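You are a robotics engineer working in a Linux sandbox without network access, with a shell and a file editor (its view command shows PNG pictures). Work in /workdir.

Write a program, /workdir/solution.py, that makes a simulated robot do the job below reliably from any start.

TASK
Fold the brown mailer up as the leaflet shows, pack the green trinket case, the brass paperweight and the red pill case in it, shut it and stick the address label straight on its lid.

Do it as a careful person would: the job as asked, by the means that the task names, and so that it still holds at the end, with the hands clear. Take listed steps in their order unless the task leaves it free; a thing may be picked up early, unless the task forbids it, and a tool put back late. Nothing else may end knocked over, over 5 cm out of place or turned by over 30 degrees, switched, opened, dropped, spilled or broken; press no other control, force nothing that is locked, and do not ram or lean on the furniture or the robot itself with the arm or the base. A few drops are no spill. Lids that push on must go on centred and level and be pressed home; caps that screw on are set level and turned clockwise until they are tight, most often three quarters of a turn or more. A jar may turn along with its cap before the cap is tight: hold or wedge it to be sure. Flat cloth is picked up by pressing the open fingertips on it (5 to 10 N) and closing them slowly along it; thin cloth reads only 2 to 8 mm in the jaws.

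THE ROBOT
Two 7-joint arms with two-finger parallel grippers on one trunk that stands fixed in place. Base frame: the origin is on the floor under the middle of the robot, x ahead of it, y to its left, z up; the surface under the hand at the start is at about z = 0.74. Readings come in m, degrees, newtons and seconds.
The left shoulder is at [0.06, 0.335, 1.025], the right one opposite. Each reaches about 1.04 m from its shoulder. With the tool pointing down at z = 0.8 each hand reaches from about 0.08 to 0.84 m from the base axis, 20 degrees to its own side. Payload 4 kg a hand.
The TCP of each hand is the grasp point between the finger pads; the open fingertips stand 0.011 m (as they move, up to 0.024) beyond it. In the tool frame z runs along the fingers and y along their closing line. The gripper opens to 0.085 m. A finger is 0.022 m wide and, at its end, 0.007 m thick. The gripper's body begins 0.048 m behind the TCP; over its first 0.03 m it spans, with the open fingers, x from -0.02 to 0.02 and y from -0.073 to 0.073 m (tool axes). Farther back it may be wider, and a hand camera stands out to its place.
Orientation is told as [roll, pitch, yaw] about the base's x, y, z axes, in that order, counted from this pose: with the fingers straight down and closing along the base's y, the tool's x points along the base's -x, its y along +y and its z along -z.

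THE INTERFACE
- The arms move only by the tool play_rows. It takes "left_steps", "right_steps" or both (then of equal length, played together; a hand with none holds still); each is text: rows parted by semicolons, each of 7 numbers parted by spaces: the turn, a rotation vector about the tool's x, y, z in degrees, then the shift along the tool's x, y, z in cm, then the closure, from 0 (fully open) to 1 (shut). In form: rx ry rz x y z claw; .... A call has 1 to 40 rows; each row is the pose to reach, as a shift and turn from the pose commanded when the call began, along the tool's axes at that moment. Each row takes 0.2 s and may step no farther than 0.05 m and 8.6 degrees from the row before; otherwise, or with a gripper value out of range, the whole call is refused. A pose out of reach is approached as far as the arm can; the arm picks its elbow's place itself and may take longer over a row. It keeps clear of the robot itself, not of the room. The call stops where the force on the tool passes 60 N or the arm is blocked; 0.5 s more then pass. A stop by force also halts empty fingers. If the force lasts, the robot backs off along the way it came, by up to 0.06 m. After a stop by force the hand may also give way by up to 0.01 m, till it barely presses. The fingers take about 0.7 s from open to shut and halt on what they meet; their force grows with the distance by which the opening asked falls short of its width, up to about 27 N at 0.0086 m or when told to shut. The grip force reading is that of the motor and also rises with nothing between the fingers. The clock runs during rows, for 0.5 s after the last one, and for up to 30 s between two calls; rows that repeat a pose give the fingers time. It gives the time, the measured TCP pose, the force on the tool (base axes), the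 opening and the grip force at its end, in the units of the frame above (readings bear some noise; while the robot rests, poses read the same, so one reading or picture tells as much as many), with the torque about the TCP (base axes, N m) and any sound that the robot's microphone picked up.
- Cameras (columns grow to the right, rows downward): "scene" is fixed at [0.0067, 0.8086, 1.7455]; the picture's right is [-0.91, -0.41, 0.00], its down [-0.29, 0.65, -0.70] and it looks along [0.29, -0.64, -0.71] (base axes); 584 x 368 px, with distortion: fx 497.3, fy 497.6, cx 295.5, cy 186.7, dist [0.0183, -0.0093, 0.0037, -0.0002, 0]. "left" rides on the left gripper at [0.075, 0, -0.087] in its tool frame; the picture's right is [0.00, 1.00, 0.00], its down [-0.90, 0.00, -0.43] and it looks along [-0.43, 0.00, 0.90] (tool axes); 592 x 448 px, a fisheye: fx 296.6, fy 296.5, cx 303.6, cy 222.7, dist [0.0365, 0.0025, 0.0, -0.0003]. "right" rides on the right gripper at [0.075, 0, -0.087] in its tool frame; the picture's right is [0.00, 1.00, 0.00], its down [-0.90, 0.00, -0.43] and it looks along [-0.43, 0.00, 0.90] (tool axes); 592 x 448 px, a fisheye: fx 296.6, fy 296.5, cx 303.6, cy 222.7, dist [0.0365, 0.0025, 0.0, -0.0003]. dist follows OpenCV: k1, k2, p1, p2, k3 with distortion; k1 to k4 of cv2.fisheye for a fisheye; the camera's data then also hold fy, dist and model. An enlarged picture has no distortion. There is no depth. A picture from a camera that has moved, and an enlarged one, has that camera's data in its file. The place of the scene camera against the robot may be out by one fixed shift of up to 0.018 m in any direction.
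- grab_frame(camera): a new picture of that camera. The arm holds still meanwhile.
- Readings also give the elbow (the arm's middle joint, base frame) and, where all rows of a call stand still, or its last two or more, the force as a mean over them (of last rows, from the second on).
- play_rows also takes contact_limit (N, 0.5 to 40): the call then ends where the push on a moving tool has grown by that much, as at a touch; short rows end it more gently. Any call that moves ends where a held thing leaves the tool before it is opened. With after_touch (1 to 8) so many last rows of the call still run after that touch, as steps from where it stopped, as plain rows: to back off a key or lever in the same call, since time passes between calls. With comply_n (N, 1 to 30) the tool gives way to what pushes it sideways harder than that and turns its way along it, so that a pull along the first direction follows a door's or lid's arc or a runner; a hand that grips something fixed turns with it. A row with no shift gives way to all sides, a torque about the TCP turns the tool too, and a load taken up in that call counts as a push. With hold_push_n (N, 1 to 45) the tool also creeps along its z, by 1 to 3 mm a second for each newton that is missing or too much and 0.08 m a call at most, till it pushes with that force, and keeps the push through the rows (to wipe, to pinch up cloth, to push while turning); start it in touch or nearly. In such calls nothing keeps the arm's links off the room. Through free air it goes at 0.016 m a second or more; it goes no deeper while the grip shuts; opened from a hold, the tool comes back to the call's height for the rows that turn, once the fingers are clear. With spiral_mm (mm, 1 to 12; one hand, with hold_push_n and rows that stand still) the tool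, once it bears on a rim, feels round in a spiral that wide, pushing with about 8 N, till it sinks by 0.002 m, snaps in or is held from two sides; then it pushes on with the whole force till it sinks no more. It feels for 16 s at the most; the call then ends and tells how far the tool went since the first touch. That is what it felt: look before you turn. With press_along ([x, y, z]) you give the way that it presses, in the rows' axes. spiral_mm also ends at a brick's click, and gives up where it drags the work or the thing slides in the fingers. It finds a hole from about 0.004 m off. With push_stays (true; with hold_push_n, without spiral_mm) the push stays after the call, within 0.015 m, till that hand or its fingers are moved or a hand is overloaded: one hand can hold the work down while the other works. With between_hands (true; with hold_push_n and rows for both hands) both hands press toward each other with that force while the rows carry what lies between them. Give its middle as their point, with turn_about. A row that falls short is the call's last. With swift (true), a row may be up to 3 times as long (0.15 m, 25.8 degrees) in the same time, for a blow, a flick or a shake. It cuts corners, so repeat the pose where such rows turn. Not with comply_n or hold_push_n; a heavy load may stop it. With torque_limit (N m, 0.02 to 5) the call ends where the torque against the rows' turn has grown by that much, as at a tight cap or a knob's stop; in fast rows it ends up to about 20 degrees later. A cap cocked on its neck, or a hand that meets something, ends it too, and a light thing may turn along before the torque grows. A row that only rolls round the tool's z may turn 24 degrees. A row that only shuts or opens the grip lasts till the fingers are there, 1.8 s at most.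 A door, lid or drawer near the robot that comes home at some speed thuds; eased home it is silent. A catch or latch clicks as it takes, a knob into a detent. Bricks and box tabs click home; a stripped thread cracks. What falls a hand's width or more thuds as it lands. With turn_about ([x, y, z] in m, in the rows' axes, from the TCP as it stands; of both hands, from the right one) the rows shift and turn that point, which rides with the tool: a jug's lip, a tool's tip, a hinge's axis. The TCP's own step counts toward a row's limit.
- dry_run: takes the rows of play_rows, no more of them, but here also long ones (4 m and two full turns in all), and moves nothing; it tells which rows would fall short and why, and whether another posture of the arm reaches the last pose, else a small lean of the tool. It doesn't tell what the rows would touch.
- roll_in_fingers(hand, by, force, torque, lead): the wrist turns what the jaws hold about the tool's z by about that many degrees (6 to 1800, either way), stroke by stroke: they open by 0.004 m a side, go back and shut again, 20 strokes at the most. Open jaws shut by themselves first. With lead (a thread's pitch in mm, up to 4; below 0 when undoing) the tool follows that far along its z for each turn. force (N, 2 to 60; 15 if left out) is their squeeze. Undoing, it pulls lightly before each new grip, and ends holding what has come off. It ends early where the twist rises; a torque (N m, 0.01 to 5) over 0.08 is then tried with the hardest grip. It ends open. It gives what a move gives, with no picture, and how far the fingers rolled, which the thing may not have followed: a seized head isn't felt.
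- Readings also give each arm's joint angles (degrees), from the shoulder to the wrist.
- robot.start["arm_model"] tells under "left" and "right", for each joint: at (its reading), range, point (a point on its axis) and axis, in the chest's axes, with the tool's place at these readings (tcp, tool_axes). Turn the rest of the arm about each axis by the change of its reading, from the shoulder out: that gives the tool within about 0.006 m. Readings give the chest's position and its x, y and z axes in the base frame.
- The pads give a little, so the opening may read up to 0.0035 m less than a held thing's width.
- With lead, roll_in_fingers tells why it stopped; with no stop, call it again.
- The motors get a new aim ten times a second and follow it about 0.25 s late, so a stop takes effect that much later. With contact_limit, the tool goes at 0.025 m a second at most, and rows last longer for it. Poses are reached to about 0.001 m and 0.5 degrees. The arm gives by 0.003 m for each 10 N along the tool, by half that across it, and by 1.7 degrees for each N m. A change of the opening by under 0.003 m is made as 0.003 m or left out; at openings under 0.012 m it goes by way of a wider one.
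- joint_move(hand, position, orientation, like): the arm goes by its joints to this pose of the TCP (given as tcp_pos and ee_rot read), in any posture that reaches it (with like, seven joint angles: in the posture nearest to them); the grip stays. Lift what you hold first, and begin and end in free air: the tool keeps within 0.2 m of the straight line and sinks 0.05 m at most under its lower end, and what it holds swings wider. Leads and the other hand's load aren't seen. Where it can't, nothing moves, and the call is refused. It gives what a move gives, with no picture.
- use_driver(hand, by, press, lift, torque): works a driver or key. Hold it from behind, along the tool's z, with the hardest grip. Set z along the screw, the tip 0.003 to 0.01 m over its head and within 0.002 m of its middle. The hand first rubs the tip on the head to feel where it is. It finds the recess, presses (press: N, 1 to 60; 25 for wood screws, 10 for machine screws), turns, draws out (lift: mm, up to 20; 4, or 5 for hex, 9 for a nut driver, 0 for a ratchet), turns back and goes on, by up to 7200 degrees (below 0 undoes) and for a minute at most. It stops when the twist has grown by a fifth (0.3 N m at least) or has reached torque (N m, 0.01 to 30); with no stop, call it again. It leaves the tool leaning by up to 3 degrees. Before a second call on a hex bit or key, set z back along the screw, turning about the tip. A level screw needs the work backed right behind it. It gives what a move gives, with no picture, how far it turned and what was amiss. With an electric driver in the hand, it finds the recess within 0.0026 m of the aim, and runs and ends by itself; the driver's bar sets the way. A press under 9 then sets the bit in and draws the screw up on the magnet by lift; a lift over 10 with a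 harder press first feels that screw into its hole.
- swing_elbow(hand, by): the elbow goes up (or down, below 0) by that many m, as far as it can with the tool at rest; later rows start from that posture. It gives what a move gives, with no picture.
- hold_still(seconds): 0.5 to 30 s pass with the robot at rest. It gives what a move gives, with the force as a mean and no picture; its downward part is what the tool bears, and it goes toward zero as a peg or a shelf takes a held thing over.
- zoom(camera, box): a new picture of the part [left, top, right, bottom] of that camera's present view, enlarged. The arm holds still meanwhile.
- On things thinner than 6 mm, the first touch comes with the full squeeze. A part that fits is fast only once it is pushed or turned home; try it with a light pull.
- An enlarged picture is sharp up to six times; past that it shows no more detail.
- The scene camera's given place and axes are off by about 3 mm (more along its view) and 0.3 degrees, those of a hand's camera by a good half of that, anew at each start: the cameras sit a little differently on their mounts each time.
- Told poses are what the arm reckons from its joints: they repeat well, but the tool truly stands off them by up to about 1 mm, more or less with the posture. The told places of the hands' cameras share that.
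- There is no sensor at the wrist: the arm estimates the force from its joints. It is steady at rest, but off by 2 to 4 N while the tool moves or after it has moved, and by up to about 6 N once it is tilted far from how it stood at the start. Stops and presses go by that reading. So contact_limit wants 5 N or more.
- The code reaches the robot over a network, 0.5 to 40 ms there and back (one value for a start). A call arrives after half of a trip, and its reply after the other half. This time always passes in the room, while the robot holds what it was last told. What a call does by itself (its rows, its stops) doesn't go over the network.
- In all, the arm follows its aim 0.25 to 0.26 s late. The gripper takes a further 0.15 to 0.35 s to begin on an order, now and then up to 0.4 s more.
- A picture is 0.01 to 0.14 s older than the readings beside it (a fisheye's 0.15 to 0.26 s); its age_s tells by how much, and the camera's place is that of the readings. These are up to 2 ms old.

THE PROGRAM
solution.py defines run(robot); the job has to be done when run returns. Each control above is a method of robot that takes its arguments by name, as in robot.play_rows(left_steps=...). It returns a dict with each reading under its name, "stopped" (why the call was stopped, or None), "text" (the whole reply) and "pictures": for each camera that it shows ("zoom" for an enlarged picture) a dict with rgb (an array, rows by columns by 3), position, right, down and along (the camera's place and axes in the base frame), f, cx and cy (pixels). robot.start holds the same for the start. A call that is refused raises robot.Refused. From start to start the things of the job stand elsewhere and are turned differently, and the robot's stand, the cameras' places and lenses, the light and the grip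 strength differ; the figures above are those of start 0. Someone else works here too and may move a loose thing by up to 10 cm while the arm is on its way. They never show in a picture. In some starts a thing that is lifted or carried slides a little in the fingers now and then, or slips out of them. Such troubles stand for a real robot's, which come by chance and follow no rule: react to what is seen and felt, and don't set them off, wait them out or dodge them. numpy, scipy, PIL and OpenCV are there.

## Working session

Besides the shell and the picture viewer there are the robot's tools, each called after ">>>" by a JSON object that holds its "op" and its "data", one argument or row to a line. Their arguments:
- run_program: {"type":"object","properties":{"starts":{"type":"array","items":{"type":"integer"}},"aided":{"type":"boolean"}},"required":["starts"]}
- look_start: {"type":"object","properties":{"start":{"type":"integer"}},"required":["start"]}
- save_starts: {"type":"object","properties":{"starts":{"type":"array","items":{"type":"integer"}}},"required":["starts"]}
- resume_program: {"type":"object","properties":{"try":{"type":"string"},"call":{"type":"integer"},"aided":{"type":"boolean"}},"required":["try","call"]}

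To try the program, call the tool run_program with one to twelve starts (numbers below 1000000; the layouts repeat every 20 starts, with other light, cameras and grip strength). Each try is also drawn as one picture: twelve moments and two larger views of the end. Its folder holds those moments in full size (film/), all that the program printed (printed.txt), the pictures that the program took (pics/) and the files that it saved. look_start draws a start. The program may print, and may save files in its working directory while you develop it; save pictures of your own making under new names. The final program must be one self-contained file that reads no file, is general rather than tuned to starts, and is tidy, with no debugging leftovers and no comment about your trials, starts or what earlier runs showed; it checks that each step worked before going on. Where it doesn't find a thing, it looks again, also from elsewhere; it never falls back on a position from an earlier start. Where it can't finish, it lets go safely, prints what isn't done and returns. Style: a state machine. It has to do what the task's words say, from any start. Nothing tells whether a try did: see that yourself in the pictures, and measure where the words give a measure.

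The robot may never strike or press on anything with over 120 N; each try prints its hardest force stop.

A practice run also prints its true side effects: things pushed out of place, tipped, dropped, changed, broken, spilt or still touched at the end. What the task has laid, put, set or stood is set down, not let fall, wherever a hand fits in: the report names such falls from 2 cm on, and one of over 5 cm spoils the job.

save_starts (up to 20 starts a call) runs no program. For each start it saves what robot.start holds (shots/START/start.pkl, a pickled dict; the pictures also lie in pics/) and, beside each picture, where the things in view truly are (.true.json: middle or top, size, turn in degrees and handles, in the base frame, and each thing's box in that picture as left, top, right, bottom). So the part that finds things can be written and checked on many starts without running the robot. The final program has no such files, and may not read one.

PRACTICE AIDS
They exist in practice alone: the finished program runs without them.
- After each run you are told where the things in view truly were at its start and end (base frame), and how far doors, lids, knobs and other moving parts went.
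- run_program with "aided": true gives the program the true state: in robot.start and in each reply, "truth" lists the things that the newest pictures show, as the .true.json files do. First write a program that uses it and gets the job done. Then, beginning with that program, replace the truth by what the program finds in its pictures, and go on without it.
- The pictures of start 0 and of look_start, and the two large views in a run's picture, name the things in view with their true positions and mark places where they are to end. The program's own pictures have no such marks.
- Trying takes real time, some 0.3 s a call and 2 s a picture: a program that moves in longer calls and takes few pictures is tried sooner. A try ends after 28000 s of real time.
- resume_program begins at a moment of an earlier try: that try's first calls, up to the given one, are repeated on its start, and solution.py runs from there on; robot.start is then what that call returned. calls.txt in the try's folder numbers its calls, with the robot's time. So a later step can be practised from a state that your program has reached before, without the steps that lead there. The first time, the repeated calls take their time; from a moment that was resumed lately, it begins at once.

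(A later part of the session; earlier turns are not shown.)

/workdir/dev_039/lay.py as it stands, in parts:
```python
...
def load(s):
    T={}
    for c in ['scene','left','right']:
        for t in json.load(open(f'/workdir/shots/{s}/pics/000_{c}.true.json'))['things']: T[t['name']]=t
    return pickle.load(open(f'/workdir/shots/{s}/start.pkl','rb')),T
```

>>> {"op": "run_program", "data": {
  "starts": [100,105,103,106,108,111,113,116,118,119]
}}

```text
start 100: the program ran to its end; ended at 758 s after 456 calls; force stops 0; side effects: none; picture: runs/039_start100/film.png
truly, at the start (base frame, m): brown mailer middle [0.448, -0.01, 0.741], turned -55.0 degrees; green trinket case middle [0.625, -0.235, 0.748], turned 74.0 degrees; brown mailer inside top [0.452, -0.008, 0.743], turned -55.0 degrees; brass paperweight middle [0.458, -0.35, 0.748], turned -109.0 degrees; red pill case middle [0.338, -0.247, 0.749], turned 55.0 degrees; address label middle [0.493, 0.333, 0.815], turned -107.0 degrees; brown mailer left lid wing middle [0.523, 0.18, 0.741], turned to 0.0 degrees (shut 90.0, open 0.0); brown mailer lid middle [0.587, 0.087, 0.741], turned to -0.0 degrees (shut 90.0, open 0.0); brown mailer left back ear middle [0.446, 0.141, 0.741], turned to 0.0 degrees (shut 90.0, open 0.0); brown mailer back wall middle [0.519, 0.039, 0.741], turned to -0.0 degrees (shut 90.0, open 0.0); brown mailer tuck flap middle [0.653, 0.133, 0.741], turned to -0.0 degrees (shut 90.0, open 0.0); label dispenser middle [0.565, 0.311, 0.782], turned -107.0 degrees; brown mailer left outer wall middle [0.372, 0.099, 0.741], turned to -0.0 degrees (shut 90.0, open 0.0); brown mailer left wall top middle [0.354, 0.125, 0.741], turned to 0.0 degrees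 (shut 90.0, open 0.0); brown mailer right lid wing middle [0.653, -0.005, 0.741], turned to 0.0 degrees (shut 90.0, open 0.0); brown mailer left inner wall middle [0.336, 0.151, 0.741], turned to 0.0 degrees (shut 90.0, open 0.0)
truly, at the end (base frame, m): brown mailer middle [0.516, -0.103, 0.741], turned -87.0 degrees; address label middle [0.519, -0.122, 0.799], turned -87.0 degrees; brown mailer right wall top middle [0.522, -0.203, 0.8], turned to 89.6 degrees (shut 90.0, open 0.0); brown mailer lid middle [0.517, -0.103, 0.797], turned to 91.5 degrees (shut 90.0, open 0.0); brown mailer right lid wing middle [0.522, -0.192, 0.776], turned to 96.0 degrees (shut 90.0, open 0.0); brown mailer left wall top middle [0.511, -0.003, 0.8], turned to 89.4 degrees (shut 90.0, open 0.0); brown mailer right inner wall middle [0.522, -0.199, 0.771], turned to 89.7 degrees (shut 90.0, open 0.0); brown mailer right outer wall middle [0.522, -0.206, 0.771], turned to 89.5 degrees (shut 90.0, open 0.0); brown mailer left outer wall middle [0.51, 0.001, 0.771], turned to 89.5 degrees (shut 90.0, open 0.0); brown mailer back wall middle [0.572, -0.1, 0.771], turned to 90.9 degrees (shut 90.0, open 0.0); brown mailer left lid wing middle [0.512, -0.014, 0.776], turned to 99.0 degrees (shut 90.0, open 0.0); brown mailer left inner wall middle [0.511, -0.007, 0.771], turned to 89.9 degrees (shut 90.0, open 0.0); brown mailer tuck flap middle [0.463, -0.106, 0.769], turned to 88.1 degrees (shut 90.0, open 0.0); brown mailer front wall middle [0.459, -0.106, 0.77], turned to 89.4 degrees (shut 90.0, open 0.0); label dispenser middle [0.565, 0.311, 0.782], turned -107.0 degrees; mailer leaflet middle [0.844, -0.035, 0.873], turned -81.0 degrees
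truly, parts that move: brown mailer left lid wing turns from 90 (shut) to 0 (open) degrees: 0 at the start, 0 to 169.4 on the way, 99 at the end; brown mailer lid turns from 90 (shut) to 0 (open) degrees: -0 at the start, -16.5 to 91.5 on the way, 91.5 at the end; brown mailer left back ear turns from 90 (shut) to 0 (open) degrees: 0 at the start, -41.5 to 152.5 on the way, 89.5 at the end; brown mailer back wall turns from 90 (shut) to 0 (open) degrees: -0 at the start, -0 to 151.5 on the way, 90.9 at the end; brown mailer tuck flap turns from 90 (shut) to 0 (open) degrees: -0 at the start, -0 to 116.4 on the way, 88.1 at the end; brown mailer left outer wall turns from 90 (shut) to 0 (open) degrees: -0 at the start, -0.1 to 90.5 on the way, 89.5 at the end; brown mailer left wall top turns from 90 (shut) to 0 (open) degrees: 0 at the start, 0 to 93.3 on the way, 89.4 at the end; brown mailer right lid wing turns from 90 (shut) to 0 (open) degrees: 0 at the start, -26.9 to 165.2 on the way, 96 at the end
Could not pack the trinket case: the green trinket case is not in the fingers.
The mailer is packed and shut; the label lies 0.5 degrees askew.

start 105: the program ran to its end; ended at 740 s after 441 calls; force stops 0; side effects: none; picture: runs/039_start105/film.png
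truly, at the start (base frame, m): brown mailer middle [0.472, -0.053, 0.741], turned -66.0 degrees; green trinket case middle [0.578, -0.313, 0.748], turned -72.0 degrees; brown mailer inside top [0.476, -0.051, 0.743], turned -66.0 degrees; brass paperweight middle [0.416, -0.333, 0.748], turned -119.0 degrees; red pill case middle [0.374, -0.231, 0.749], turned 150.0 degrees; address label middle [0.396, 0.278, 0.815], turned -77.0 degrees; brown mailer left back ear middle [0.499, 0.095, 0.741], turned to 0.0 degrees (shut 90.0, open 0.0); brown mailer left lid wing middle [0.583, 0.119, 0.741], turned to 0.0 degrees (shut 90.0, open 0.0); brown mailer back wall middle [0.551, -0.018, 0.741], turned to -0.0 degrees (shut 90.0, open 0.0); brown mailer left outer wall middle [0.419, 0.068, 0.741], turned to -0.0 degrees (shut 90.0, open 0.0); brown mailer lid middle [0.628, 0.015, 0.741], turned to -0.0 degrees (shut 90.0, open 0.0); brown mailer left wall top middle [0.406, 0.098, 0.741], turned to 0.0 degrees (shut 90.0, open 0.0); brown mailer left inner wall middle [0.393, 0.127, 0.741], turned to 0.0 degrees (shut 90.0, open 0.0); label dispenser middle [0.469, 0.295, 0.782], turned -77.0 degrees; brown mailer tuck flap middle [0.701, 0.048, 0.741], turned to -0.0 degrees (shut 90.0, open 0.0); brown mailer left front ear middle [0.345, 0.028, 0.741], turned to -0.0 degrees (shut 90.0, open 0.0)
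truly, at the end (base frame, m): address label middle [0.528, -0.094, 0.799], turned -88.0 degrees; brown mailer lid middle [0.526, -0.073, 0.797], turned to 91.5 degrees (shut 90.0, open 0.0); brown mailer left wall top middle [0.521, 0.027, 0.8], turned to 89.6 degrees (shut 90.0, open 0.0); brown mailer right wall top middle [0.529, -0.173, 0.799], turned to 90.8 degrees (shut 90.0, open 0.0); brown mailer left lid wing middle [0.522, 0.017, 0.776], turned to 96.1 degrees (shut 90.0, open 0.0); brown mailer back wall middle [0.581, -0.071, 0.771], turned to 90.9 degrees (shut 90.0, open 0.0); brown mailer left inner wall middle [0.521, 0.023, 0.771], turned to 89.7 degrees (shut 90.0, open 0.0); brown mailer left outer wall middle [0.521, 0.031, 0.771], turned to 89.5 degrees (shut 90.0, open 0.0); brown mailer tuck flap middle [0.471, -0.075, 0.769], turned to 88.1 degrees (shut 90.0, open 0.0); brown mailer front wall middle [0.468, -0.075, 0.77], turned to 89.4 degrees (shut 90.0, open 0.0); brown mailer right outer wall middle [0.529, -0.176, 0.771], turned to 89.5 degrees (shut 90.0, open 0.0); brown mailer right lid wing middle [0.529, -0.162, 0.776], turned to 96.4 degrees (shut 90.0, open 0.0); brown mailer right inner wall middle [0.529, -0.169, 0.771], turned to 88.5 degrees (shut 90.0, open 0.0); label dispenser middle [0.469, 0.295, 0.782], turned -77.0 degrees; mailer leaflet middle [0.948, -0.009, 0.873], turned -101.0 degrees
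truly, parts that move: brown mailer left back ear turns from 90 (shut) to 0 (open) degrees: 0 at the start, -41.3 to 152.3 on the way, 89.5 at the end; brown mailer left lid wing turns from 90 (shut) to 0 (open) degrees: 0 at the start, 0 to 169.2 on the way, 96.1 at the end; brown mailer back wall turns from 90 (shut) to 0 (open) degrees: -0 at the start, -0 to 151.4 on the way, 90.9 at the end; brown mailer left outer wall turns from 90 (shut) to 0 (open) degrees: -0 at the start, -0.1 to 90.5 on the way, 89.5 at the end; brown mailer lid turns from 90 (shut) to 0 (open) degrees: -0 at the start, -17.3 to 91.5 on the way, 91.5 at the end; brown mailer left wall top turns from 90 (shut) to 0 (open) degrees: 0 at the start, 0 to 92.5 on the way, 89.6 at the end; brown mailer left inner wall turns from 90 (shut) to 0 (open) degrees: 0 at the start, 0 to 126.5 on the way, 89.7 at the end; brown mailer tuck flap turns from 90 (shut) to 0 (open) degrees: -0 at the start, -0 to 124.3 on the way, 88.1 at the end
The mailer is packed and shut; the label lies -0.6 degrees askew.

start 103: the program ran to its end; ended at 749 s after 458 calls; force stops 0; side effects: none; picture: runs/039_start103/film.png
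truly, at the start (base frame, m): brown mailer middle [0.332, 0.047, 0.741], turned -92.0 degrees; green trinket case middle [0.315, -0.329, 0.748], turned -136.0 degrees; brown mailer inside top [0.336, 0.047, 0.743], turned -92.0 degrees; brass paperweight middle [0.491, -0.197, 0.748], turned -27.0 degrees; red pill case middle [0.426, -0.308, 0.749], turned 145.0 degrees; address label middle [0.465, 0.299, 0.815], turned -53.0 degrees; brown mailer left back ear middle [0.422, 0.168, 0.741], turned to 0.0 degrees (shut 90.0, open 0.0); brown mailer right lid wing middle [0.498, -0.073, 0.741], turned to 0.0 degrees (shut 90.0, open 0.0); brown mailer left lid wing middle [0.507, 0.153, 0.741], turned to 0.0 degrees (shut 90.0, open 0.0); brown mailer right back ear middle [0.411, -0.081, 0.741], turned to 0.0 degrees (shut 90.0, open 0.0); brown mailer back wall middle [0.418, 0.043, 0.741], turned to -0.0 degrees (shut 90.0, open 0.0); brown mailer right inner wall middle [0.324, -0.149, 0.741], turned to 0.0 degrees (shut 90.0, open 0.0); brown mailer left outer wall middle [0.338, 0.18, 0.741], turned to -0.0 degrees (shut 90.0, open 0.0); brown mailer left wall top middle [0.339, 0.212, 0.741], turned to 0.0 degrees (shut 90.0, open 0.0); brown mailer lid middle [0.502, 0.04, 0.741], turned to -0.0 degrees (shut 90.0, open 0.0); brown mailer right wall top middle [0.325, -0.118, 0.741], turned to 0.0 degrees (shut 90.0, open 0.0)
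truly, at the end (base frame, m): address label middle [0.519, -0.091, 0.799], turned -86.0 degrees; brown mailer lid middle [0.522, -0.073, 0.797], turned to 91.5 degrees (shut 90.0, open 0.0); brown mailer left wall top middle [0.514, 0.027, 0.8], turned to 85.9 degrees (shut 90.0, open 0.0); brown mailer right wall top middle [0.529, -0.173, 0.799], turned to 91.0 degrees (shut 90.0, open 0.0); brown mailer left lid wing middle [0.515, 0.018, 0.776], turned to 93.7 degrees (shut 90.0, open 0.0); brown mailer left inner wall middle [0.514, 0.023, 0.771], turned to 93.4 degrees (shut 90.0, open 0.0); brown mailer back wall middle [0.577, -0.068, 0.771], turned to 90.9 degrees (shut 90.0, open 0.0); brown mailer left outer wall middle [0.514, 0.031, 0.771], turned to 89.5 degrees (shut 90.0, open 0.0); brown mailer tuck flap middle [0.468, -0.077, 0.769], turned to 88.1 degrees (shut 90.0, open 0.0); brown mailer front wall middle [0.465, -0.077, 0.77], turned to 89.4 degrees (shut 90.0, open 0.0); brown mailer right outer wall middle [0.53, -0.176, 0.771], turned to 89.5 degrees (shut 90.0, open 0.0); brown mailer right lid wing middle [0.529, -0.162, 0.776], turned to 95.7 degrees (shut 90.0, open 0.0); brown mailer right inner wall middle [0.529, -0.169, 0.771], turned to 88.3 degrees (shut 90.0, open 0.0); mailer leaflet middle [0.811, 0.137, 0.873], turned -97.0 degrees; label dispenser middle [0.524, 0.344, 0.782], turned -53.0 degrees
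truly, parts that move: brown mailer left back ear turns from 90 (shut) to 0 (open) degrees: 0 at the start, -39.1 to 147.6 on the way, 89.5 at the end; brown mailer right lid wing turns from 90 (shut) to 0 (open) degrees: 0 at the start, -27 to 164.5 on the way, 95.7 at the end; brown mailer left lid wing turns from 90 (shut) to 0 (open) degrees: 0 at the start, 0 to 163.4 on the way, 93.7 at the end; brown mailer right back ear turns from 90 (shut) to 0 (open) degrees: 0 at the start, -39.1 to 152.9 on the way, 89.5 at the end; brown mailer back wall turns from 90 (shut) to 0 (open) degrees: -0 at the start, -0 to 150.9 on the way, 90.9 at the end; brown mailer right inner wall turns from 90 (shut) to 0 (open) degrees: 0 at the start, 0 to 127.7 on the way, 88.3 at the end; brown mailer left outer wall turns from 90 (shut) to 0 (open) degrees: -0 at the start, -0.1 to 90.5 on the way, 89.5 at the end; brown mailer left wall top turns from 90 (shut) to 0 (open) degrees: 0 at the start, 0 to 90.1 on the way, 85.9 at the end
The mailer is packed and shut; the label lies -0.8 degrees askew.

start 106: the program ran to its end; ended at 714 s after 456 calls; force stops 0; side effects: none; picture: runs/039_start106/film.png
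truly, at the start (base frame, m): brown mailer middle [0.388, 0.025, 0.741], turned -86.0 degrees; green trinket case middle [0.677, -0.188, 0.748], turned -4.0 degrees; brown mailer inside top [0.392, 0.025, 0.743], turned -86.0 degrees; brass paperweight middle [0.372, -0.3, 0.748], turned 105.0 degrees; red pill case middle [0.564, -0.233, 0.749], turned -105.0 degrees; address label middle [0.563, 0.235, 0.815], turned -112.0 degrees; label dispenser middle [0.632, 0.208, 0.782], turned -112.0 degrees; brown mailer left lid wing middle [0.55, 0.15, 0.741], turned to 0.0 degrees (shut 90.0, open 0.0); brown mailer left back ear middle [0.463, 0.156, 0.741], turned to 0.0 degrees (shut 90.0, open 0.0); brown mailer left wall top middle [0.376, 0.189, 0.741], turned to 0.0 degrees (shut 90.0, open 0.0); brown mailer left outer wall middle [0.378, 0.157, 0.741], turned to -0.0 degrees (shut 90.0, open 0.0); brown mailer left inner wall middle [0.374, 0.221, 0.741], turned to 0.0 degrees (shut 90.0, open 0.0); brown mailer lid middle [0.557, 0.037, 0.741], turned to -0.0 degrees (shut 90.0, open 0.0); brown mailer back wall middle [0.473, 0.031, 0.741], turned to -0.0 degrees (shut 90.0, open 0.0); brown mailer tuck flap middle [0.637, 0.043, 0.741], turned to -0.0 degrees (shut 90.0, open 0.0); brown mailer left front ear middle [0.295, 0.143, 0.741], turned to -0.0 degrees (shut 90.0, open 0.0)
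truly, at the end (base frame, m): brown mailer middle [0.523, -0.074, 0.741], turned -86.0 degrees; address label middle [0.527, -0.091, 0.799], turned -86.0 degrees; brown mailer right wall top middle [0.53, -0.173, 0.799], turned to 90.6 degrees (shut 90.0, open 0.0); brown mailer lid middle [0.523, -0.073, 0.797], turned to 91.5 degrees (shut 90.0, open 0.0); brown mailer right lid wing middle [0.529, -0.164, 0.776], turned to 94.5 degrees (shut 90.0, open 0.0); brown mailer left wall top middle [0.516, 0.026, 0.8], turned to 88.7 degrees (shut 90.0, open 0.0); brown mailer right inner wall middle [0.529, -0.17, 0.771], turned to 88.7 degrees (shut 90.0, open 0.0); brown mailer right outer wall middle [0.53, -0.177, 0.771], turned to 89.5 degrees (shut 90.0, open 0.0); brown mailer left outer wall middle [0.516, 0.03, 0.771], turned to 89.5 degrees (shut 90.0, open 0.0); brown mailer back wall middle [0.579, -0.07, 0.771], turned to 90.9 degrees (shut 90.0, open 0.0); brown mailer left lid wing middle [0.518, 0.016, 0.776], turned to 95.5 degrees (shut 90.0, open 0.0); brown mailer left inner wall middle [0.516, 0.023, 0.771], turned to 90.6 degrees (shut 90.0, open 0.0); brown mailer tuck flap middle [0.469, -0.077, 0.769], turned to 88.1 degrees (shut 90.0, open 0.0); brown mailer front wall middle [0.466, -0.077, 0.77], turned to 89.4 degrees (shut 90.0, open 0.0); label dispenser middle [0.632, 0.208, 0.782], turned -112.0 degrees; mailer leaflet middle [0.866, -0.136, 0.873], turned -101.0 degrees
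truly, parts that move: brown mailer left lid wing turns from 90 (shut) to 0 (open) degrees: 0 at the start, 0 to 167.5 on the way, 95.5 at the end; brown mailer left back ear turns from 90 (shut) to 0 (open) degrees: 0 at the start, -40.8 to 148.9 on the way, 89.5 at the end; brown mailer left wall top turns from 90 (shut) to 0 (open) degrees: 0 at the start, 0 to 92.6 on the way, 88.7 at the end; brown mailer left outer wall turns from 90 (shut) to 0 (open) degrees: -0 at the start, -0.1 to 90.5 on the way, 89.5 at the end; brown mailer left inner wall turns from 90 (shut) to 0 (open) degrees: 0 at the start, 0 to 126.9 on the way, 90.6 at the end; brown mailer lid turns from 90 (shut) to 0 (open) degrees: -0 at the start, -17.1 to 91.5 on the way, 91.5 at the end; brown mailer back wall turns from 90 (shut) to 0 (open) degrees: -0 at the start, -0 to 151.3 on the way, 90.9 at the end; brown mailer tuck flap turns from 90 (shut) to 0 (open) degrees: -0 at the start, -0 to 120.3 on the way, 88.1 at the end
The mailer is packed and shut; the label lies 0.6 degrees askew.

start 108: the program ran to its end; ended at 720 s after 431 calls; force stops 0; side effects: none; picture: runs/039_start108/film.png
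truly, at the start (base frame, m): brown mailer middle [0.413, 0.182, 0.741], turned -90.0 degrees; green trinket case middle [0.634, -0.057, 0.748], turned 89.0 degrees; brown mailer inside top [0.417, 0.182, 0.743], turned -90.0 degrees; brass paperweight middle [0.473, -0.144, 0.748], turned -174.0 degrees; red pill case middle [0.368, -0.26, 0.749], turned -77.0 degrees; address label middle [0.483, 0.411, 0.815], turned -97.0 degrees; brown mailer right inner wall middle [0.415, -0.015, 0.741], turned to 0.0 degrees (shut 90.0, open 0.0); brown mailer right wall top middle [0.415, 0.017, 0.741], turned to 0.0 degrees (shut 90.0, open 0.0); brown mailer right outer wall middle [0.414, 0.049, 0.741], turned to -0.0 degrees (shut 90.0, open 0.0); brown mailer right back ear middle [0.499, 0.058, 0.741], turned to 0.0 degrees (shut 90.0, open 0.0); brown mailer left back ear middle [0.497, 0.307, 0.741], turned to 0.0 degrees (shut 90.0, open 0.0); brown mailer back wall middle [0.499, 0.182, 0.741], turned to -0.0 degrees (shut 90.0, open 0.0); label dispenser middle [0.557, 0.402, 0.782], turned -97.0 degrees; brown mailer left outer wall middle [0.412, 0.314, 0.741], turned to -0.0 degrees (shut 90.0, open 0.0); brown mailer left lid wing middle [0.583, 0.296, 0.741], turned to 0.0 degrees (shut 90.0, open 0.0); brown mailer right front ear middle [0.33, 0.056, 0.741], turned to -0.0 degrees (shut 90.0, open 0.0)
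truly, at the end (base frame, m): brown mailer middle [0.514, -0.092, 0.741], turned -88.0 degrees; address label middle [0.516, -0.11, 0.799], turned -87.0 degrees; brown mailer right wall top middle [0.518, -0.192, 0.799], turned to 91.7 degrees (shut 90.0, open 0.0); brown mailer lid middle [0.515, -0.092, 0.797], turned to 91.5 degrees (shut 90.0, open 0.0); brown mailer right lid wing middle [0.518, -0.182, 0.776], turned to 95.6 degrees (shut 90.0, open 0.0); brown mailer left wall top middle [0.51, 0.008, 0.8], turned to 90.0 degrees (shut 90.0, open 0.0); brown mailer right inner wall middle [0.518, -0.188, 0.771], turned to 87.6 degrees (shut 90.0, open 0.0); brown mailer right outer wall middle [0.518, -0.195, 0.771], turned to 89.5 degrees (shut 90.0, open 0.0); brown mailer left outer wall middle [0.51, 0.012, 0.771], turned to 89.5 degrees (shut 90.0, open 0.0); brown mailer back wall middle [0.57, -0.09, 0.771], turned to 90.9 degrees (shut 90.0, open 0.0); brown mailer left lid wing middle [0.511, -0.002, 0.776], turned to 94.8 degrees (shut 90.0, open 0.0); brown mailer left inner wall middle [0.511, 0.005, 0.771], turned to 89.3 degrees (shut 90.0, open 0.0); brown mailer tuck flap middle [0.461, -0.094, 0.769], turned to 88.0 degrees (shut 90.0, open 0.0); brown mailer front wall middle [0.457, -0.094, 0.77], turned to 89.4 degrees (shut 90.0, open 0.0); label dispenser middle [0.557, 0.402, 0.782], turned -97.0 degrees
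truly, parts that move: brown mailer right inner wall turns from 90 (shut) to 0 (open) degrees: 0 at the start, 0 to 128.1 on the way, 87.6 at the end; brown mailer right wall top turns from 90 (shut) to 0 (open) degrees: 0 at the start, 0 to 94 on the way, 91.7 at the end; brown mailer right outer wall turns from 90 (shut) to 0 (open) degrees: -0 at the start, -0 to 90.5 on the way, 89.5 at the end; brown mailer right back ear turns from 90 (shut) to 0 (open) degrees: 0 at the start, -42.3 to 147.9 on the way, 89.5 at the end; brown mailer left back ear turns from 90 (shut) to 0 (open) degrees: 0 at the start, -42.3 to 150.2 on the way, 89.5 at the end; brown mailer back wall turns from 90 (shut) to 0 (open) degrees: -0 at the start, -0 to 151.7 on the way, 90.9 at the end; brown mailer left outer wall turns from 90 (shut) to 0 (open) degrees: -0 at the start, -0.1 to 90.5 on the way, 89.5 at the end; brown mailer left lid wing turns from 90 (shut) to 0 (open) degrees: 0 at the start, 0 to 165.8 on the way, 94.8 at the end
The mailer is packed and shut; the label lies 1.0 degrees askew.

start 111: the program ran to its end; ended at 715 s after 438 calls; force stops 0; side effects: none; picture: runs/039_start111/film.png
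truly, at the start (base frame, m): brown mailer middle [0.536, -0.157, 0.741], turned -85.0 degrees; green trinket case middle [0.54, -0.48, 0.748], turned -130.0 degrees; brown mailer inside top [0.54, -0.157, 0.743], turned -85.0 degrees; brass paperweight middle [0.651, -0.48, 0.748], turned -11.0 degrees; red pill case middle [0.409, -0.389, 0.749], turned -131.0 degrees; address label middle [0.652, 0.112, 0.815], turned -88.0 degrees; brown mailer left front ear middle [0.442, -0.039, 0.741], turned to -0.0 degrees (shut 90.0, open 0.0); brown mailer left wall top middle [0.523, 0.007, 0.741], turned to 0.0 degrees (shut 90.0, open 0.0); brown mailer left outer wall middle [0.526, -0.025, 0.741], turned to -0.0 degrees (shut 90.0, open 0.0); brown mailer left inner wall middle [0.521, 0.039, 0.741], turned to 0.0 degrees (shut 90.0, open 0.0); brown mailer front wall middle [0.451, -0.164, 0.741], turned to 0.0 degrees (shut 90.0, open 0.0); brown mailer left back ear middle [0.61, -0.026, 0.741], turned to 0.0 degrees (shut 90.0, open 0.0); brown mailer right inner wall middle [0.552, -0.353, 0.741], turned to 0.0 degrees (shut 90.0, open 0.0); brown mailer right front ear middle [0.462, -0.288, 0.741], turned to -0.0 degrees (shut 90.0, open 0.0); brown mailer right wall top middle [0.549, -0.322, 0.741], turned to 0.0 degrees (shut 90.0, open 0.0); brown mailer back wall middle [0.622, -0.15, 0.741], turned to -0.0 degrees (shut 90.0, open 0.0)
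truly, at the end (base frame, m): brown mailer middle [0.526, -0.109, 0.741], turned -87.0 degrees; address label middle [0.528, -0.128, 0.799], turned -87.0 degrees; brown mailer right wall top middle [0.531, -0.209, 0.799], turned to 90.9 degrees (shut 90.0, open 0.0); brown mailer lid middle [0.527, -0.109, 0.797], turned to 91.5 degrees (shut 90.0, open 0.0); brown mailer right lid wing middle [0.531, -0.198, 0.776], turned to 96.6 degrees (shut 90.0, open 0.0); brown mailer left wall top middle [0.521, -0.009, 0.8], turned to 87.6 degrees (shut 90.0, open 0.0); brown mailer right inner wall middle [0.531, -0.205, 0.771], turned to 88.4 degrees (shut 90.0, open 0.0); brown mailer right outer wall middle [0.531, -0.212, 0.771], turned to 89.5 degrees (shut 90.0, open 0.0); brown mailer left outer wall middle [0.521, -0.005, 0.771], turned to 89.5 degrees (shut 90.0, open 0.0); brown mailer left lid wing middle [0.522, -0.019, 0.776], turned to 96.2 degrees (shut 90.0, open 0.0); brown mailer back wall middle [0.582, -0.106, 0.771], turned to 90.9 degrees (shut 90.0, open 0.0); brown mailer left inner wall middle [0.521, -0.013, 0.771], turned to 91.7 degrees (shut 90.0, open 0.0); brown mailer front wall middle [0.469, -0.112, 0.77], turned to 89.4 degrees (shut 90.0, open 0.0); brown mailer tuck flap middle [0.472, -0.112, 0.769], turned to 88.0 degrees (shut 90.0, open 0.0); label dispenser middle [0.726, 0.115, 0.782], turned -88.0 degrees; mailer leaflet middle [0.972, -0.17, 0.873], turned -84.0 degrees
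truly, parts that move: brown mailer left front ear turns from 90 (shut) to 0 (open) degrees: -0 at the start, -73.4 to 148.7 on the way, 89.5 at the end; brown mailer left wall top turns from 90 (shut) to 0 (open) degrees: 0 at the start, 0 to 91.6 on the way, 87.6 at the end; brown mailer left outer wall turns from 90 (shut) to 0 (open) degrees: -0 at the start, -0.1 to 90.5 on the way, 89.5 at the end; brown mailer left inner wall turns from 90 (shut) to 0 (open) degrees: 0 at the start, 0 to 128.2 on the way, 91.7 at the end; brown mailer front wall turns from 90 (shut) to 0 (open) degrees: 0 at the start, 0 to 159.4 on the way, 89.4 at the end; brown mailer left back ear turns from 90 (shut) to 0 (open) degrees: 0 at the start, -39.7 to 149.4 on the way, 89.5 at the end; brown mailer right inner wall turns from 90 (shut) to 0 (open) degrees: 0 at the start, 0 to 127.8 on the way, 88.4 at the end; brown mailer right front ear turns from 90 (shut) to 0 (open) degrees: -0 at the start, -73.4 to 148.1 on the way, 89.5 at the end
The mailer is packed and shut; the label lies 0.4 degrees askew.

start 113: the program ran to its end; ended at 792 s after 486 calls; force stops 0; side effects: none; picture: runs/039_start113/film.png
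truly, at the start (base frame, m): brown mailer middle [0.565, 0.031, 0.741], turned -83.0 degrees; green trinket case middle [0.709, -0.298, 0.748], turned -13.0 degrees; brown mailer inside top [0.569, 0.032, 0.743], turned -83.0 degrees; brass paperweight middle [0.616, -0.246, 0.748], turned 73.0 degrees; red pill case middle [0.436, -0.376, 0.749], turned 5.0 degrees; address label middle [0.605, 0.348, 0.815], turned -113.0 degrees; brown mailer left wall top middle [0.546, 0.195, 0.741], turned to 0.0 degrees (shut 90.0, open 0.0); brown mailer left inner wall middle [0.543, 0.227, 0.741], turned to 0.0 degrees (shut 90.0, open 0.0); brown mailer left outer wall middle [0.55, 0.163, 0.741], turned to -0.0 degrees (shut 90.0, open 0.0); brown mailer left front ear middle [0.467, 0.146, 0.741], turned to -0.0 degrees (shut 90.0, open 0.0); brown mailer left back ear middle [0.634, 0.165, 0.741], turned to 0.0 degrees (shut 90.0, open 0.0); label dispenser middle [0.674, 0.319, 0.782], turned -113.0 degrees; brown mailer front wall middle [0.481, 0.022, 0.741], turned to 0.0 degrees (shut 90.0, open 0.0); brown mailer back wall middle [0.65, 0.041, 0.741], turned to -0.0 degrees (shut 90.0, open 0.0); brown mailer left lid wing middle [0.721, 0.164, 0.741], turned to 0.0 degrees (shut 90.0, open 0.0); brown mailer right front ear middle [0.496, -0.102, 0.741], turned to -0.0 degrees (shut 90.0, open 0.0)
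truly, at the end (base frame, m): brown mailer middle [0.514, -0.091, 0.741], turned -87.0 degrees; address label middle [0.517, -0.11, 0.799], turned -87.0 degrees; brown mailer right wall top middle [0.52, -0.191, 0.799], turned to 90.8 degrees (shut 90.0, open 0.0); brown mailer lid middle [0.515, -0.091, 0.797], turned to 91.5 degrees (shut 90.0, open 0.0); brown mailer right lid wing middle [0.52, -0.18, 0.776], turned to 96.7 degrees (shut 90.0, open 0.0); brown mailer left wall top middle [0.509, 0.009, 0.8], turned to 89.9 degrees (shut 90.0, open 0.0); brown mailer right inner wall middle [0.519, -0.187, 0.771], turned to 88.5 degrees (shut 90.0, open 0.0); brown mailer right outer wall middle [0.52, -0.194, 0.771], turned to 89.5 degrees (shut 90.0, open 0.0); brown mailer left outer wall middle [0.509, 0.013, 0.771], turned to 89.5 degrees (shut 90.0, open 0.0); brown mailer left lid wing middle [0.51, -0.001, 0.776], turned to 95.9 degrees (shut 90.0, open 0.0); brown mailer back wall middle [0.57, -0.088, 0.771], turned to 90.9 degrees (shut 90.0, open 0.0); brown mailer left inner wall middle [0.509, 0.006, 0.771], turned to 89.3 degrees (shut 90.0, open 0.0); brown mailer tuck flap middle [0.461, -0.094, 0.769], turned to 88.0 degrees (shut 90.0, open 0.0); brown mailer front wall middle [0.457, -0.094, 0.77], turned to 89.4 degrees (shut 90.0, open 0.0); label dispenser middle [0.674, 0.319, 0.782], turned -113.0 degrees
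truly, parts that move: brown mailer left wall top turns from 90 (shut) to 0 (open) degrees: 0 at the start, -0.1 to 93.3 on the way, 89.9 at the end; brown mailer left inner wall turns from 90 (shut) to 0 (open) degrees: 0 at the start, -0.1 to 128.3 on the way, 89.3 at the end; brown mailer left outer wall turns from 90 (shut) to 0 (open) degrees: -0 at the start, -0.1 to 90.5 on the way, 89.5 at the end; brown mailer left front ear turns from 90 (shut) to 0 (open) degrees: -0 at the start, -73.5 to 150.9 on the way, 89.5 at the end; brown mailer left back ear turns from 90 (shut) to 0 (open) degrees: 0 at the start, -41.4 to 150.2 on the way, 89.5 at the end; brown mailer front wall turns from 90 (shut) to 0 (open) degrees: 0 at the start, 0 to 159.5 on the way, 89.4 at the end; brown mailer back wall turns from 90 (shut) to 0 (open) degrees: -0 at the start, -0 to 151.6 on the way, 90.9 at the end; brown mailer left lid wing turns from 90 (shut) to 0 (open) degrees: 0 at the start, 0 to 165.3 on the way, 95.9 at the end
Could not lay the blank out: a move ended early (stopped in row 2 (right hand): the held thing left the tool; the commanded pose is now the measured one).
Could not pack the pill case: a move ended early (stopped in row 8 (right hand): the held thing left the tool; the commanded pose is now the measured one).
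Could not pack the pill case: it found no way there; nothing moved.
The mailer is packed and shut; the label lies 0.1 degrees askew.

start 116: the program ran to its end; ended at 712 s after 441 calls; force stops 0; side effects: none; picture: runs/039_start116/film.png
truly, at the start (base frame, m): brown mailer middle [0.486, -0.059, 0.741], turned -73.0 degrees; green trinket case middle [0.631, -0.354, 0.748], turned -19.0 degrees; brown mailer inside top [0.49, -0.058, 0.743], turned -73.0 degrees; brass paperweight middle [0.518, -0.333, 0.748], turned -115.0 degrees; red pill case middle [0.417, -0.387, 0.749], turned -171.0 degrees; address label middle [0.563, 0.251, 0.815], turned -73.0 degrees; brown mailer left back ear middle [0.529, 0.085, 0.741], turned to 0.0 degrees (shut 90.0, open 0.0); brown mailer left lid wing middle [0.615, 0.099, 0.741], turned to 0.0 degrees (shut 90.0, open 0.0); brown mailer left outer wall middle [0.447, 0.067, 0.741], turned to -0.0 degrees (shut 90.0, open 0.0); brown mailer left wall top middle [0.437, 0.098, 0.741], turned to 0.0 degrees (shut 90.0, open 0.0); brown mailer left inner wall middle [0.428, 0.129, 0.741], turned to 0.0 degrees (shut 90.0, open 0.0); label dispenser middle [0.634, 0.273, 0.782], turned -73.0 degrees; brown mailer back wall middle [0.568, -0.034, 0.741], turned to -0.0 degrees (shut 90.0, open 0.0); brown mailer lid middle [0.648, -0.009, 0.741], turned to -0.0 degrees (shut 90.0, open 0.0); brown mailer left front ear middle [0.369, 0.035, 0.741], turned to -0.0 degrees (shut 90.0, open 0.0); brown mailer right front ear middle [0.442, -0.203, 0.741], turned to -0.0 degrees (shut 90.0, open 0.0)
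truly, at the end (base frame, m): brown mailer middle [0.526, -0.07, 0.741], turned -85.0 degrees; address label middle [0.53, -0.088, 0.799], turned -84.0 degrees; brown mailer right wall top middle [0.535, -0.17, 0.799], turned to 90.7 degrees (shut 90.0, open 0.0); brown mailer lid middle [0.526, -0.07, 0.797], turned to 91.5 degrees (shut 90.0, open 0.0); brown mailer right lid wing middle [0.534, -0.16, 0.776], turned to 93.3 degrees (shut 90.0, open 0.0); brown mailer left wall top middle [0.516, 0.03, 0.8], turned to 85.3 degrees (shut 90.0, open 0.0); brown mailer right inner wall middle [0.534, -0.166, 0.771], turned to 88.5 degrees (shut 90.0, open 0.0); brown mailer right outer wall middle [0.535, -0.173, 0.771], turned to 89.5 degrees (shut 90.0, open 0.0); brown mailer back wall middle [0.581, -0.065, 0.771], turned to 90.9 degrees (shut 90.0, open 0.0); brown mailer left outer wall middle [0.516, 0.033, 0.771], turned to 89.5 degrees (shut 90.0, open 0.0); brown mailer left lid wing middle [0.518, 0.02, 0.776], turned to 95.2 degrees (shut 90.0, open 0.0); brown mailer left inner wall middle [0.517, 0.026, 0.772], turned to 93.9 degrees (shut 90.0, open 0.0); brown mailer tuck flap middle [0.472, -0.075, 0.769], turned to 88.1 degrees (shut 90.0, open 0.0); brown mailer front wall middle [0.469, -0.075, 0.77], turned to 89.4 degrees (shut 90.0, open 0.0); label dispenser middle [0.634, 0.273, 0.782], turned -73.0 degrees; mailer leaflet middle [0.913, -0.034, 0.873], turned -78.0 degrees
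truly, parts that move: brown mailer left back ear turns from 90 (shut) to 0 (open) degrees: 0 at the start, -40.6 to 148.7 on the way, 89.5 at the end; brown mailer left lid wing turns from 90 (shut) to 0 (open) degrees: 0 at the start, 0 to 166.7 on the way, 95.2 at the end; brown mailer left outer wall turns from 90 (shut) to 0 (open) degrees: -0 at the start, -0.1 to 90.5 on the way, 89.5 at the end; brown mailer left wall top turns from 90 (shut) to 0 (open) degrees: 0 at the start, 0 to 90 on the way, 85.3 at the end; brown mailer left inner wall turns from 90 (shut) to 0 (open) degrees: 0 at the start, 0 to 124.1 on the way, 93.9 at the end; brown mailer back wall turns from 90 (shut) to 0 (open) degrees: -0 at the start, -0 to 151.2 on the way, 90.9 at the end; brown mailer lid turns from 90 (shut) to 0 (open) degrees: -0 at the start, -17.9 to 91.5 on the way, 91.5 at the end; brown mailer left front ear turns from 90 (shut) to 0 (open) degrees: -0 at the start, -74.3 to 148.4 on the way, 89.5 at the end
The mailer is packed and shut; the label lies 1.0 degrees askew.

start 118: the program ran to its end; ended at 683 s after 429 calls; force stops 0; side effects: none; picture: runs/039_start118/film.png
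truly, at the start (base frame, m): brown mailer middle [0.475, 0.024, 0.741], turned -68.0 degrees; green trinket case middle [0.379, -0.287, 0.748], turned -149.0 degrees; brown mailer inside top [0.479, 0.026, 0.743], turned -68.0 degrees; brass paperweight middle [0.534, -0.294, 0.748], turned -129.0 degrees; red pill case middle [0.712, -0.218, 0.749], turned 133.0 degrees; address label middle [0.646, 0.291, 0.815], turned -83.0 degrees; brown mailer right inner wall middle [0.55, -0.158, 0.741], turned to 0.0 degrees (shut 90.0, open 0.0); brown mailer left outer wall middle [0.425, 0.147, 0.741], turned to -0.0 degrees (shut 90.0, open 0.0); brown mailer right front ear middle [0.445, -0.123, 0.741], turned to -0.0 degrees (shut 90.0, open 0.0); brown mailer left wall top middle [0.413, 0.177, 0.741], turned to 0.0 degrees (shut 90.0, open 0.0); brown mailer right wall top middle [0.538, -0.128, 0.741], turned to 0.0 degrees (shut 90.0, open 0.0); brown mailer left back ear middle [0.506, 0.172, 0.741], turned to 0.0 degrees (shut 90.0, open 0.0); brown mailer left inner wall middle [0.401, 0.206, 0.741], turned to 0.0 degrees (shut 90.0, open 0.0); brown mailer left front ear middle [0.35, 0.108, 0.741], turned to -0.0 degrees (shut 90.0, open 0.0); brown mailer right outer wall middle [0.526, -0.098, 0.741], turned to -0.0 degrees (shut 90.0, open 0.0); brown mailer back wall middle [0.555, 0.057, 0.741], turned to -0.0 degrees (shut 90.0, open 0.0)
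truly, at the end (base frame, m): brown mailer middle [0.514, -0.09, 0.741], turned -88.0 degrees; address label middle [0.517, -0.108, 0.799], turned -88.0 degrees; brown mailer right wall top middle [0.517, -0.19, 0.799], turned to 90.7 degrees (shut 90.0, open 0.0); brown mailer lid middle [0.515, -0.09, 0.797], turned to 91.5 degrees (shut 90.0, open 0.0); brown mailer right lid wing middle [0.517, -0.18, 0.776], turned to 96.7 degrees (shut 90.0, open 0.0); brown mailer left wall top middle [0.511, 0.01, 0.8], turned to 89.7 degrees (shut 90.0, open 0.0); brown mailer right inner wall middle [0.517, -0.186, 0.771], turned to 88.6 degrees (shut 90.0, open 0.0); brown mailer right outer wall middle [0.517, -0.194, 0.771], turned to 89.5 degrees (shut 90.0, open 0.0); brown mailer left outer wall middle [0.511, 0.013, 0.771], turned to 89.5 degrees (shut 90.0, open 0.0); brown mailer back wall middle [0.57, -0.088, 0.771], turned to 90.9 degrees (shut 90.0, open 0.0); brown mailer left lid wing middle [0.512, 0.0, 0.776], turned to 95.9 degrees (shut 90.0, open 0.0); brown mailer left inner wall middle [0.511, 0.006, 0.771], turned to 89.6 degrees (shut 90.0, open 0.0); brown mailer tuck flap middle [0.46, -0.092, 0.769], turned to 88.1 degrees (shut 90.0, open 0.0); brown mailer front wall middle [0.457, -0.092, 0.77], turned to 89.4 degrees (shut 90.0, open 0.0); label dispenser middle [0.719, 0.3, 0.782], turned -83.0 degrees
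truly, parts that move: brown mailer right inner wall turns from 90 (shut) to 0 (open) degrees: 0 at the start, 0 to 127.8 on the way, 88.6 at the end; brown mailer left outer wall turns from 90 (shut) to 0 (open) degrees: -0 at the start, -0.1 to 90.5 on the way, 89.5 at the end; brown mailer right front ear turns from 90 (shut) to 0 (open) degrees: -0 at the start, -74.1 to 148.8 on the way, 89.5 at the end; brown mailer left wall top turns from 90 (shut) to 0 (open) degrees: 0 at the start, 0 to 92.7 on the way, 89.7 at the end; brown mailer right wall top turns from 90 (shut) to 0 (open) degrees: 0 at the start, 0 to 93.6 on the way, 90.7 at the end; brown mailer left back ear turns from 90 (shut) to 0 (open) degrees: 0 at the start, -40.4 to 151.4 on the way, 89.5 at the end; brown mailer left inner wall turns from 90 (shut) to 0 (open) degrees: 0 at the start, 0 to 127.3 on the way, 89.6 at the end; brown mailer left front ear turns from 90 (shut) to 0 (open) degrees: -0 at the start, -74.1 to 150.3 on the way, 89.5 at the end
The mailer is packed and shut; the label lies 0.1 degrees askew.

start 119: the program ran to its end; ended at 758 s after 475 calls; force stops 0; side effects: none; picture: runs/039_start119/film.png
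truly, at the start (base frame, m): brown mailer middle [0.436, -0.073, 0.741], turned -59.0 degrees; green trinket case middle [0.565, -0.316, 0.748], turned 148.0 degrees; brown mailer inside top [0.44, -0.071, 0.743], turned -59.0 degrees; brass paperweight middle [0.483, -0.383, 0.748], turned -82.0 degrees; red pill case middle [0.585, -0.408, 0.749], turned -179.0 degrees; address label middle [0.495, 0.23, 0.815], turned -105.0 degrees; brown mailer right inner wall middle [0.538, -0.241, 0.741], turned to 0.0 degrees (shut 90.0, open 0.0); brown mailer right front ear middle [0.429, -0.223, 0.741], turned to -0.0 degrees (shut 90.0, open 0.0); brown mailer right wall top middle [0.522, -0.214, 0.741], turned to 0.0 degrees (shut 90.0, open 0.0); brown mailer left back ear middle [0.444, 0.077, 0.741], turned to 0.0 degrees (shut 90.0, open 0.0); brown mailer right outer wall middle [0.505, -0.186, 0.741], turned to -0.0 degrees (shut 90.0, open 0.0); brown mailer left lid wing middle [0.524, 0.112, 0.741], turned to 0.0 degrees (shut 90.0, open 0.0); label dispenser middle [0.567, 0.21, 0.782], turned -105.0 degrees; brown mailer left outer wall middle [0.368, 0.041, 0.741], turned to -0.0 degrees (shut 90.0, open 0.0); brown mailer left wall top middle [0.351, 0.068, 0.741], turned to 0.0 degrees (shut 90.0, open 0.0); brown mailer left inner wall middle [0.335, 0.095, 0.741], turned to 0.0 degrees (shut 90.0, open 0.0)
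truly, at the end (base frame, m): brown mailer middle [0.523, -0.071, 0.741], turned -86.0 degrees; address label middle [0.524, -0.089, 0.799], turned -86.0 degrees; brown mailer right wall top middle [0.53, -0.171, 0.799], turned to 91.0 degrees (shut 90.0, open 0.0); brown mailer lid middle [0.524, -0.071, 0.797], turned to 91.5 degrees (shut 90.0, open 0.0); brown mailer right lid wing middle [0.53, -0.161, 0.776], turned to 94.3 degrees (shut 90.0, open 0.0); brown mailer left wall top middle [0.516, 0.029, 0.8], turned to 86.9 degrees (shut 90.0, open 0.0); brown mailer right inner wall middle [0.529, -0.167, 0.771], turned to 88.3 degrees (shut 90.0, open 0.0); brown mailer right outer wall middle [0.53, -0.174, 0.771], turned to 89.5 degrees (shut 90.0, open 0.0); brown mailer left outer wall middle [0.516, 0.032, 0.771], turned to 89.5 degrees (shut 90.0, open 0.0); brown mailer back wall middle [0.579, -0.067, 0.771], turned to 90.9 degrees (shut 90.0, open 0.0); brown mailer left lid wing middle [0.518, 0.019, 0.776], turned to 96.2 degrees (shut 90.0, open 0.0); brown mailer left inner wall middle [0.516, 0.025, 0.771], turned to 92.4 degrees (shut 90.0, open 0.0); brown mailer tuck flap middle [0.469, -0.075, 0.769], turned to 88.0 degrees (shut 90.0, open 0.0); brown mailer front wall middle [0.466, -0.075, 0.77], turned to 89.4 degrees (shut 90.0, open 0.0); label dispenser middle [0.567, 0.21, 0.782], turned -105.0 degrees; mailer leaflet middle [0.856, -0.098, 0.873], turned -98.0 degrees
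truly, parts that move: brown mailer right inner wall turns from 90 (shut) to 0 (open) degrees: 0 at the start, 0 to 126 on the way, 88.3 at the end; brown mailer right front ear turns from 90 (shut) to 0 (open) degrees: -0 at the start, -73.2 to 150.2 on the way, 89.5 at the end; brown mailer right wall top turns from 90 (shut) to 0 (open) degrees: 0 at the start, 0 to 92.9 on the way, 91 at the end; brown mailer left back ear turns from 90 (shut) to 0 (open) degrees: 0 at the start, -39.8 to 147.4 on the way, 89.5 at the end; brown mailer right outer wall turns from 90 (shut) to 0 (open) degrees: -0 at the start, -0 to 90.5 on the way, 89.5 at the end; brown mailer left lid wing turns from 90 (shut) to 0 (open) degrees: 0 at the start, 0 to 165.5 on the way, 96.2 at the end; brown mailer left outer wall turns from 90 (shut) to 0 (open) degrees: -0 at the start, -0.1 to 90.5 on the way, 89.5 at the end; brown mailer left wall top turns from 90 (shut) to 0 (open) degrees: 0 at the start, -0.1 to 90.4 on the way, 86.9 at the end
Could not lay the blank out: a move ended early (stopped in row 13 (right hand): the held thing left the tool; the commanded pose is now the measured one).
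The mailer is packed and shut; the label lies 0.5 degrees askew.
```

```bash
cd /workdir; cat > dev/chk.py <<'E'
"""montage: last view into the open box and last view of the lid, for each try of a run"""
import sys,glob,json,cv2,numpy as np
ims=[]
for d in sorted(glob.glob('/workdir/runs/%s_*'%sys.argv[1])):
    P=sorted(glob.glob(d+'/pics/*_right.json'),key=lambda f:int(f.split('/')[-1].split('_')[0]))
    J=[json.load(open(f)) for f in P]
    ok=[i for i,j in enumerate(J) if abs(j['position'][0]-0.425)<0.03 and -0.19<j['position'][1]<-0.07 and abs(j['position'][2]-0.982)<0.012 and abs(j['along'][1])<0.2]
    a=cv2.imread(P[ok[-1]][:-4]+'png')[40:360,90:510] if ok else np.zeros((320,420,3),np.uint8)
    pair=[cv2.imread(P[-1][:-4].replace('right',h)+'png') if h=='right' else cv2.imread(sorted(glob.glob(d+'/pics/*_left.png'),key=lambda f:int(f.split('/')[-1].split('_')[0]))[-1]) for h in ('right','left')]
    b=max(pair,key=lambda im:(im.min(2)>185).sum())[40:360,90:510]
    im=cv2.resize(np.hstack([a,b]),(588,224),interpolation=cv2.INTER_AREA)
    cv2.putText(im,d.split('start')[-1],(4,20),0,0.7,(0,255,255),2); ims.append(im)
ims+=[ims[0]*0]*(-len(ims)%3)
cv2.imwrite('/workdir/v.png',np.vstack([np.hstack(ims[i:i+3]) for i in range(0,len(ims),3)]))
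E
ls runs/039_start100/pics | tail -3; python3 dev/chk.py 039
```

```text
504_left.png
505_right.json
505_right.png
```

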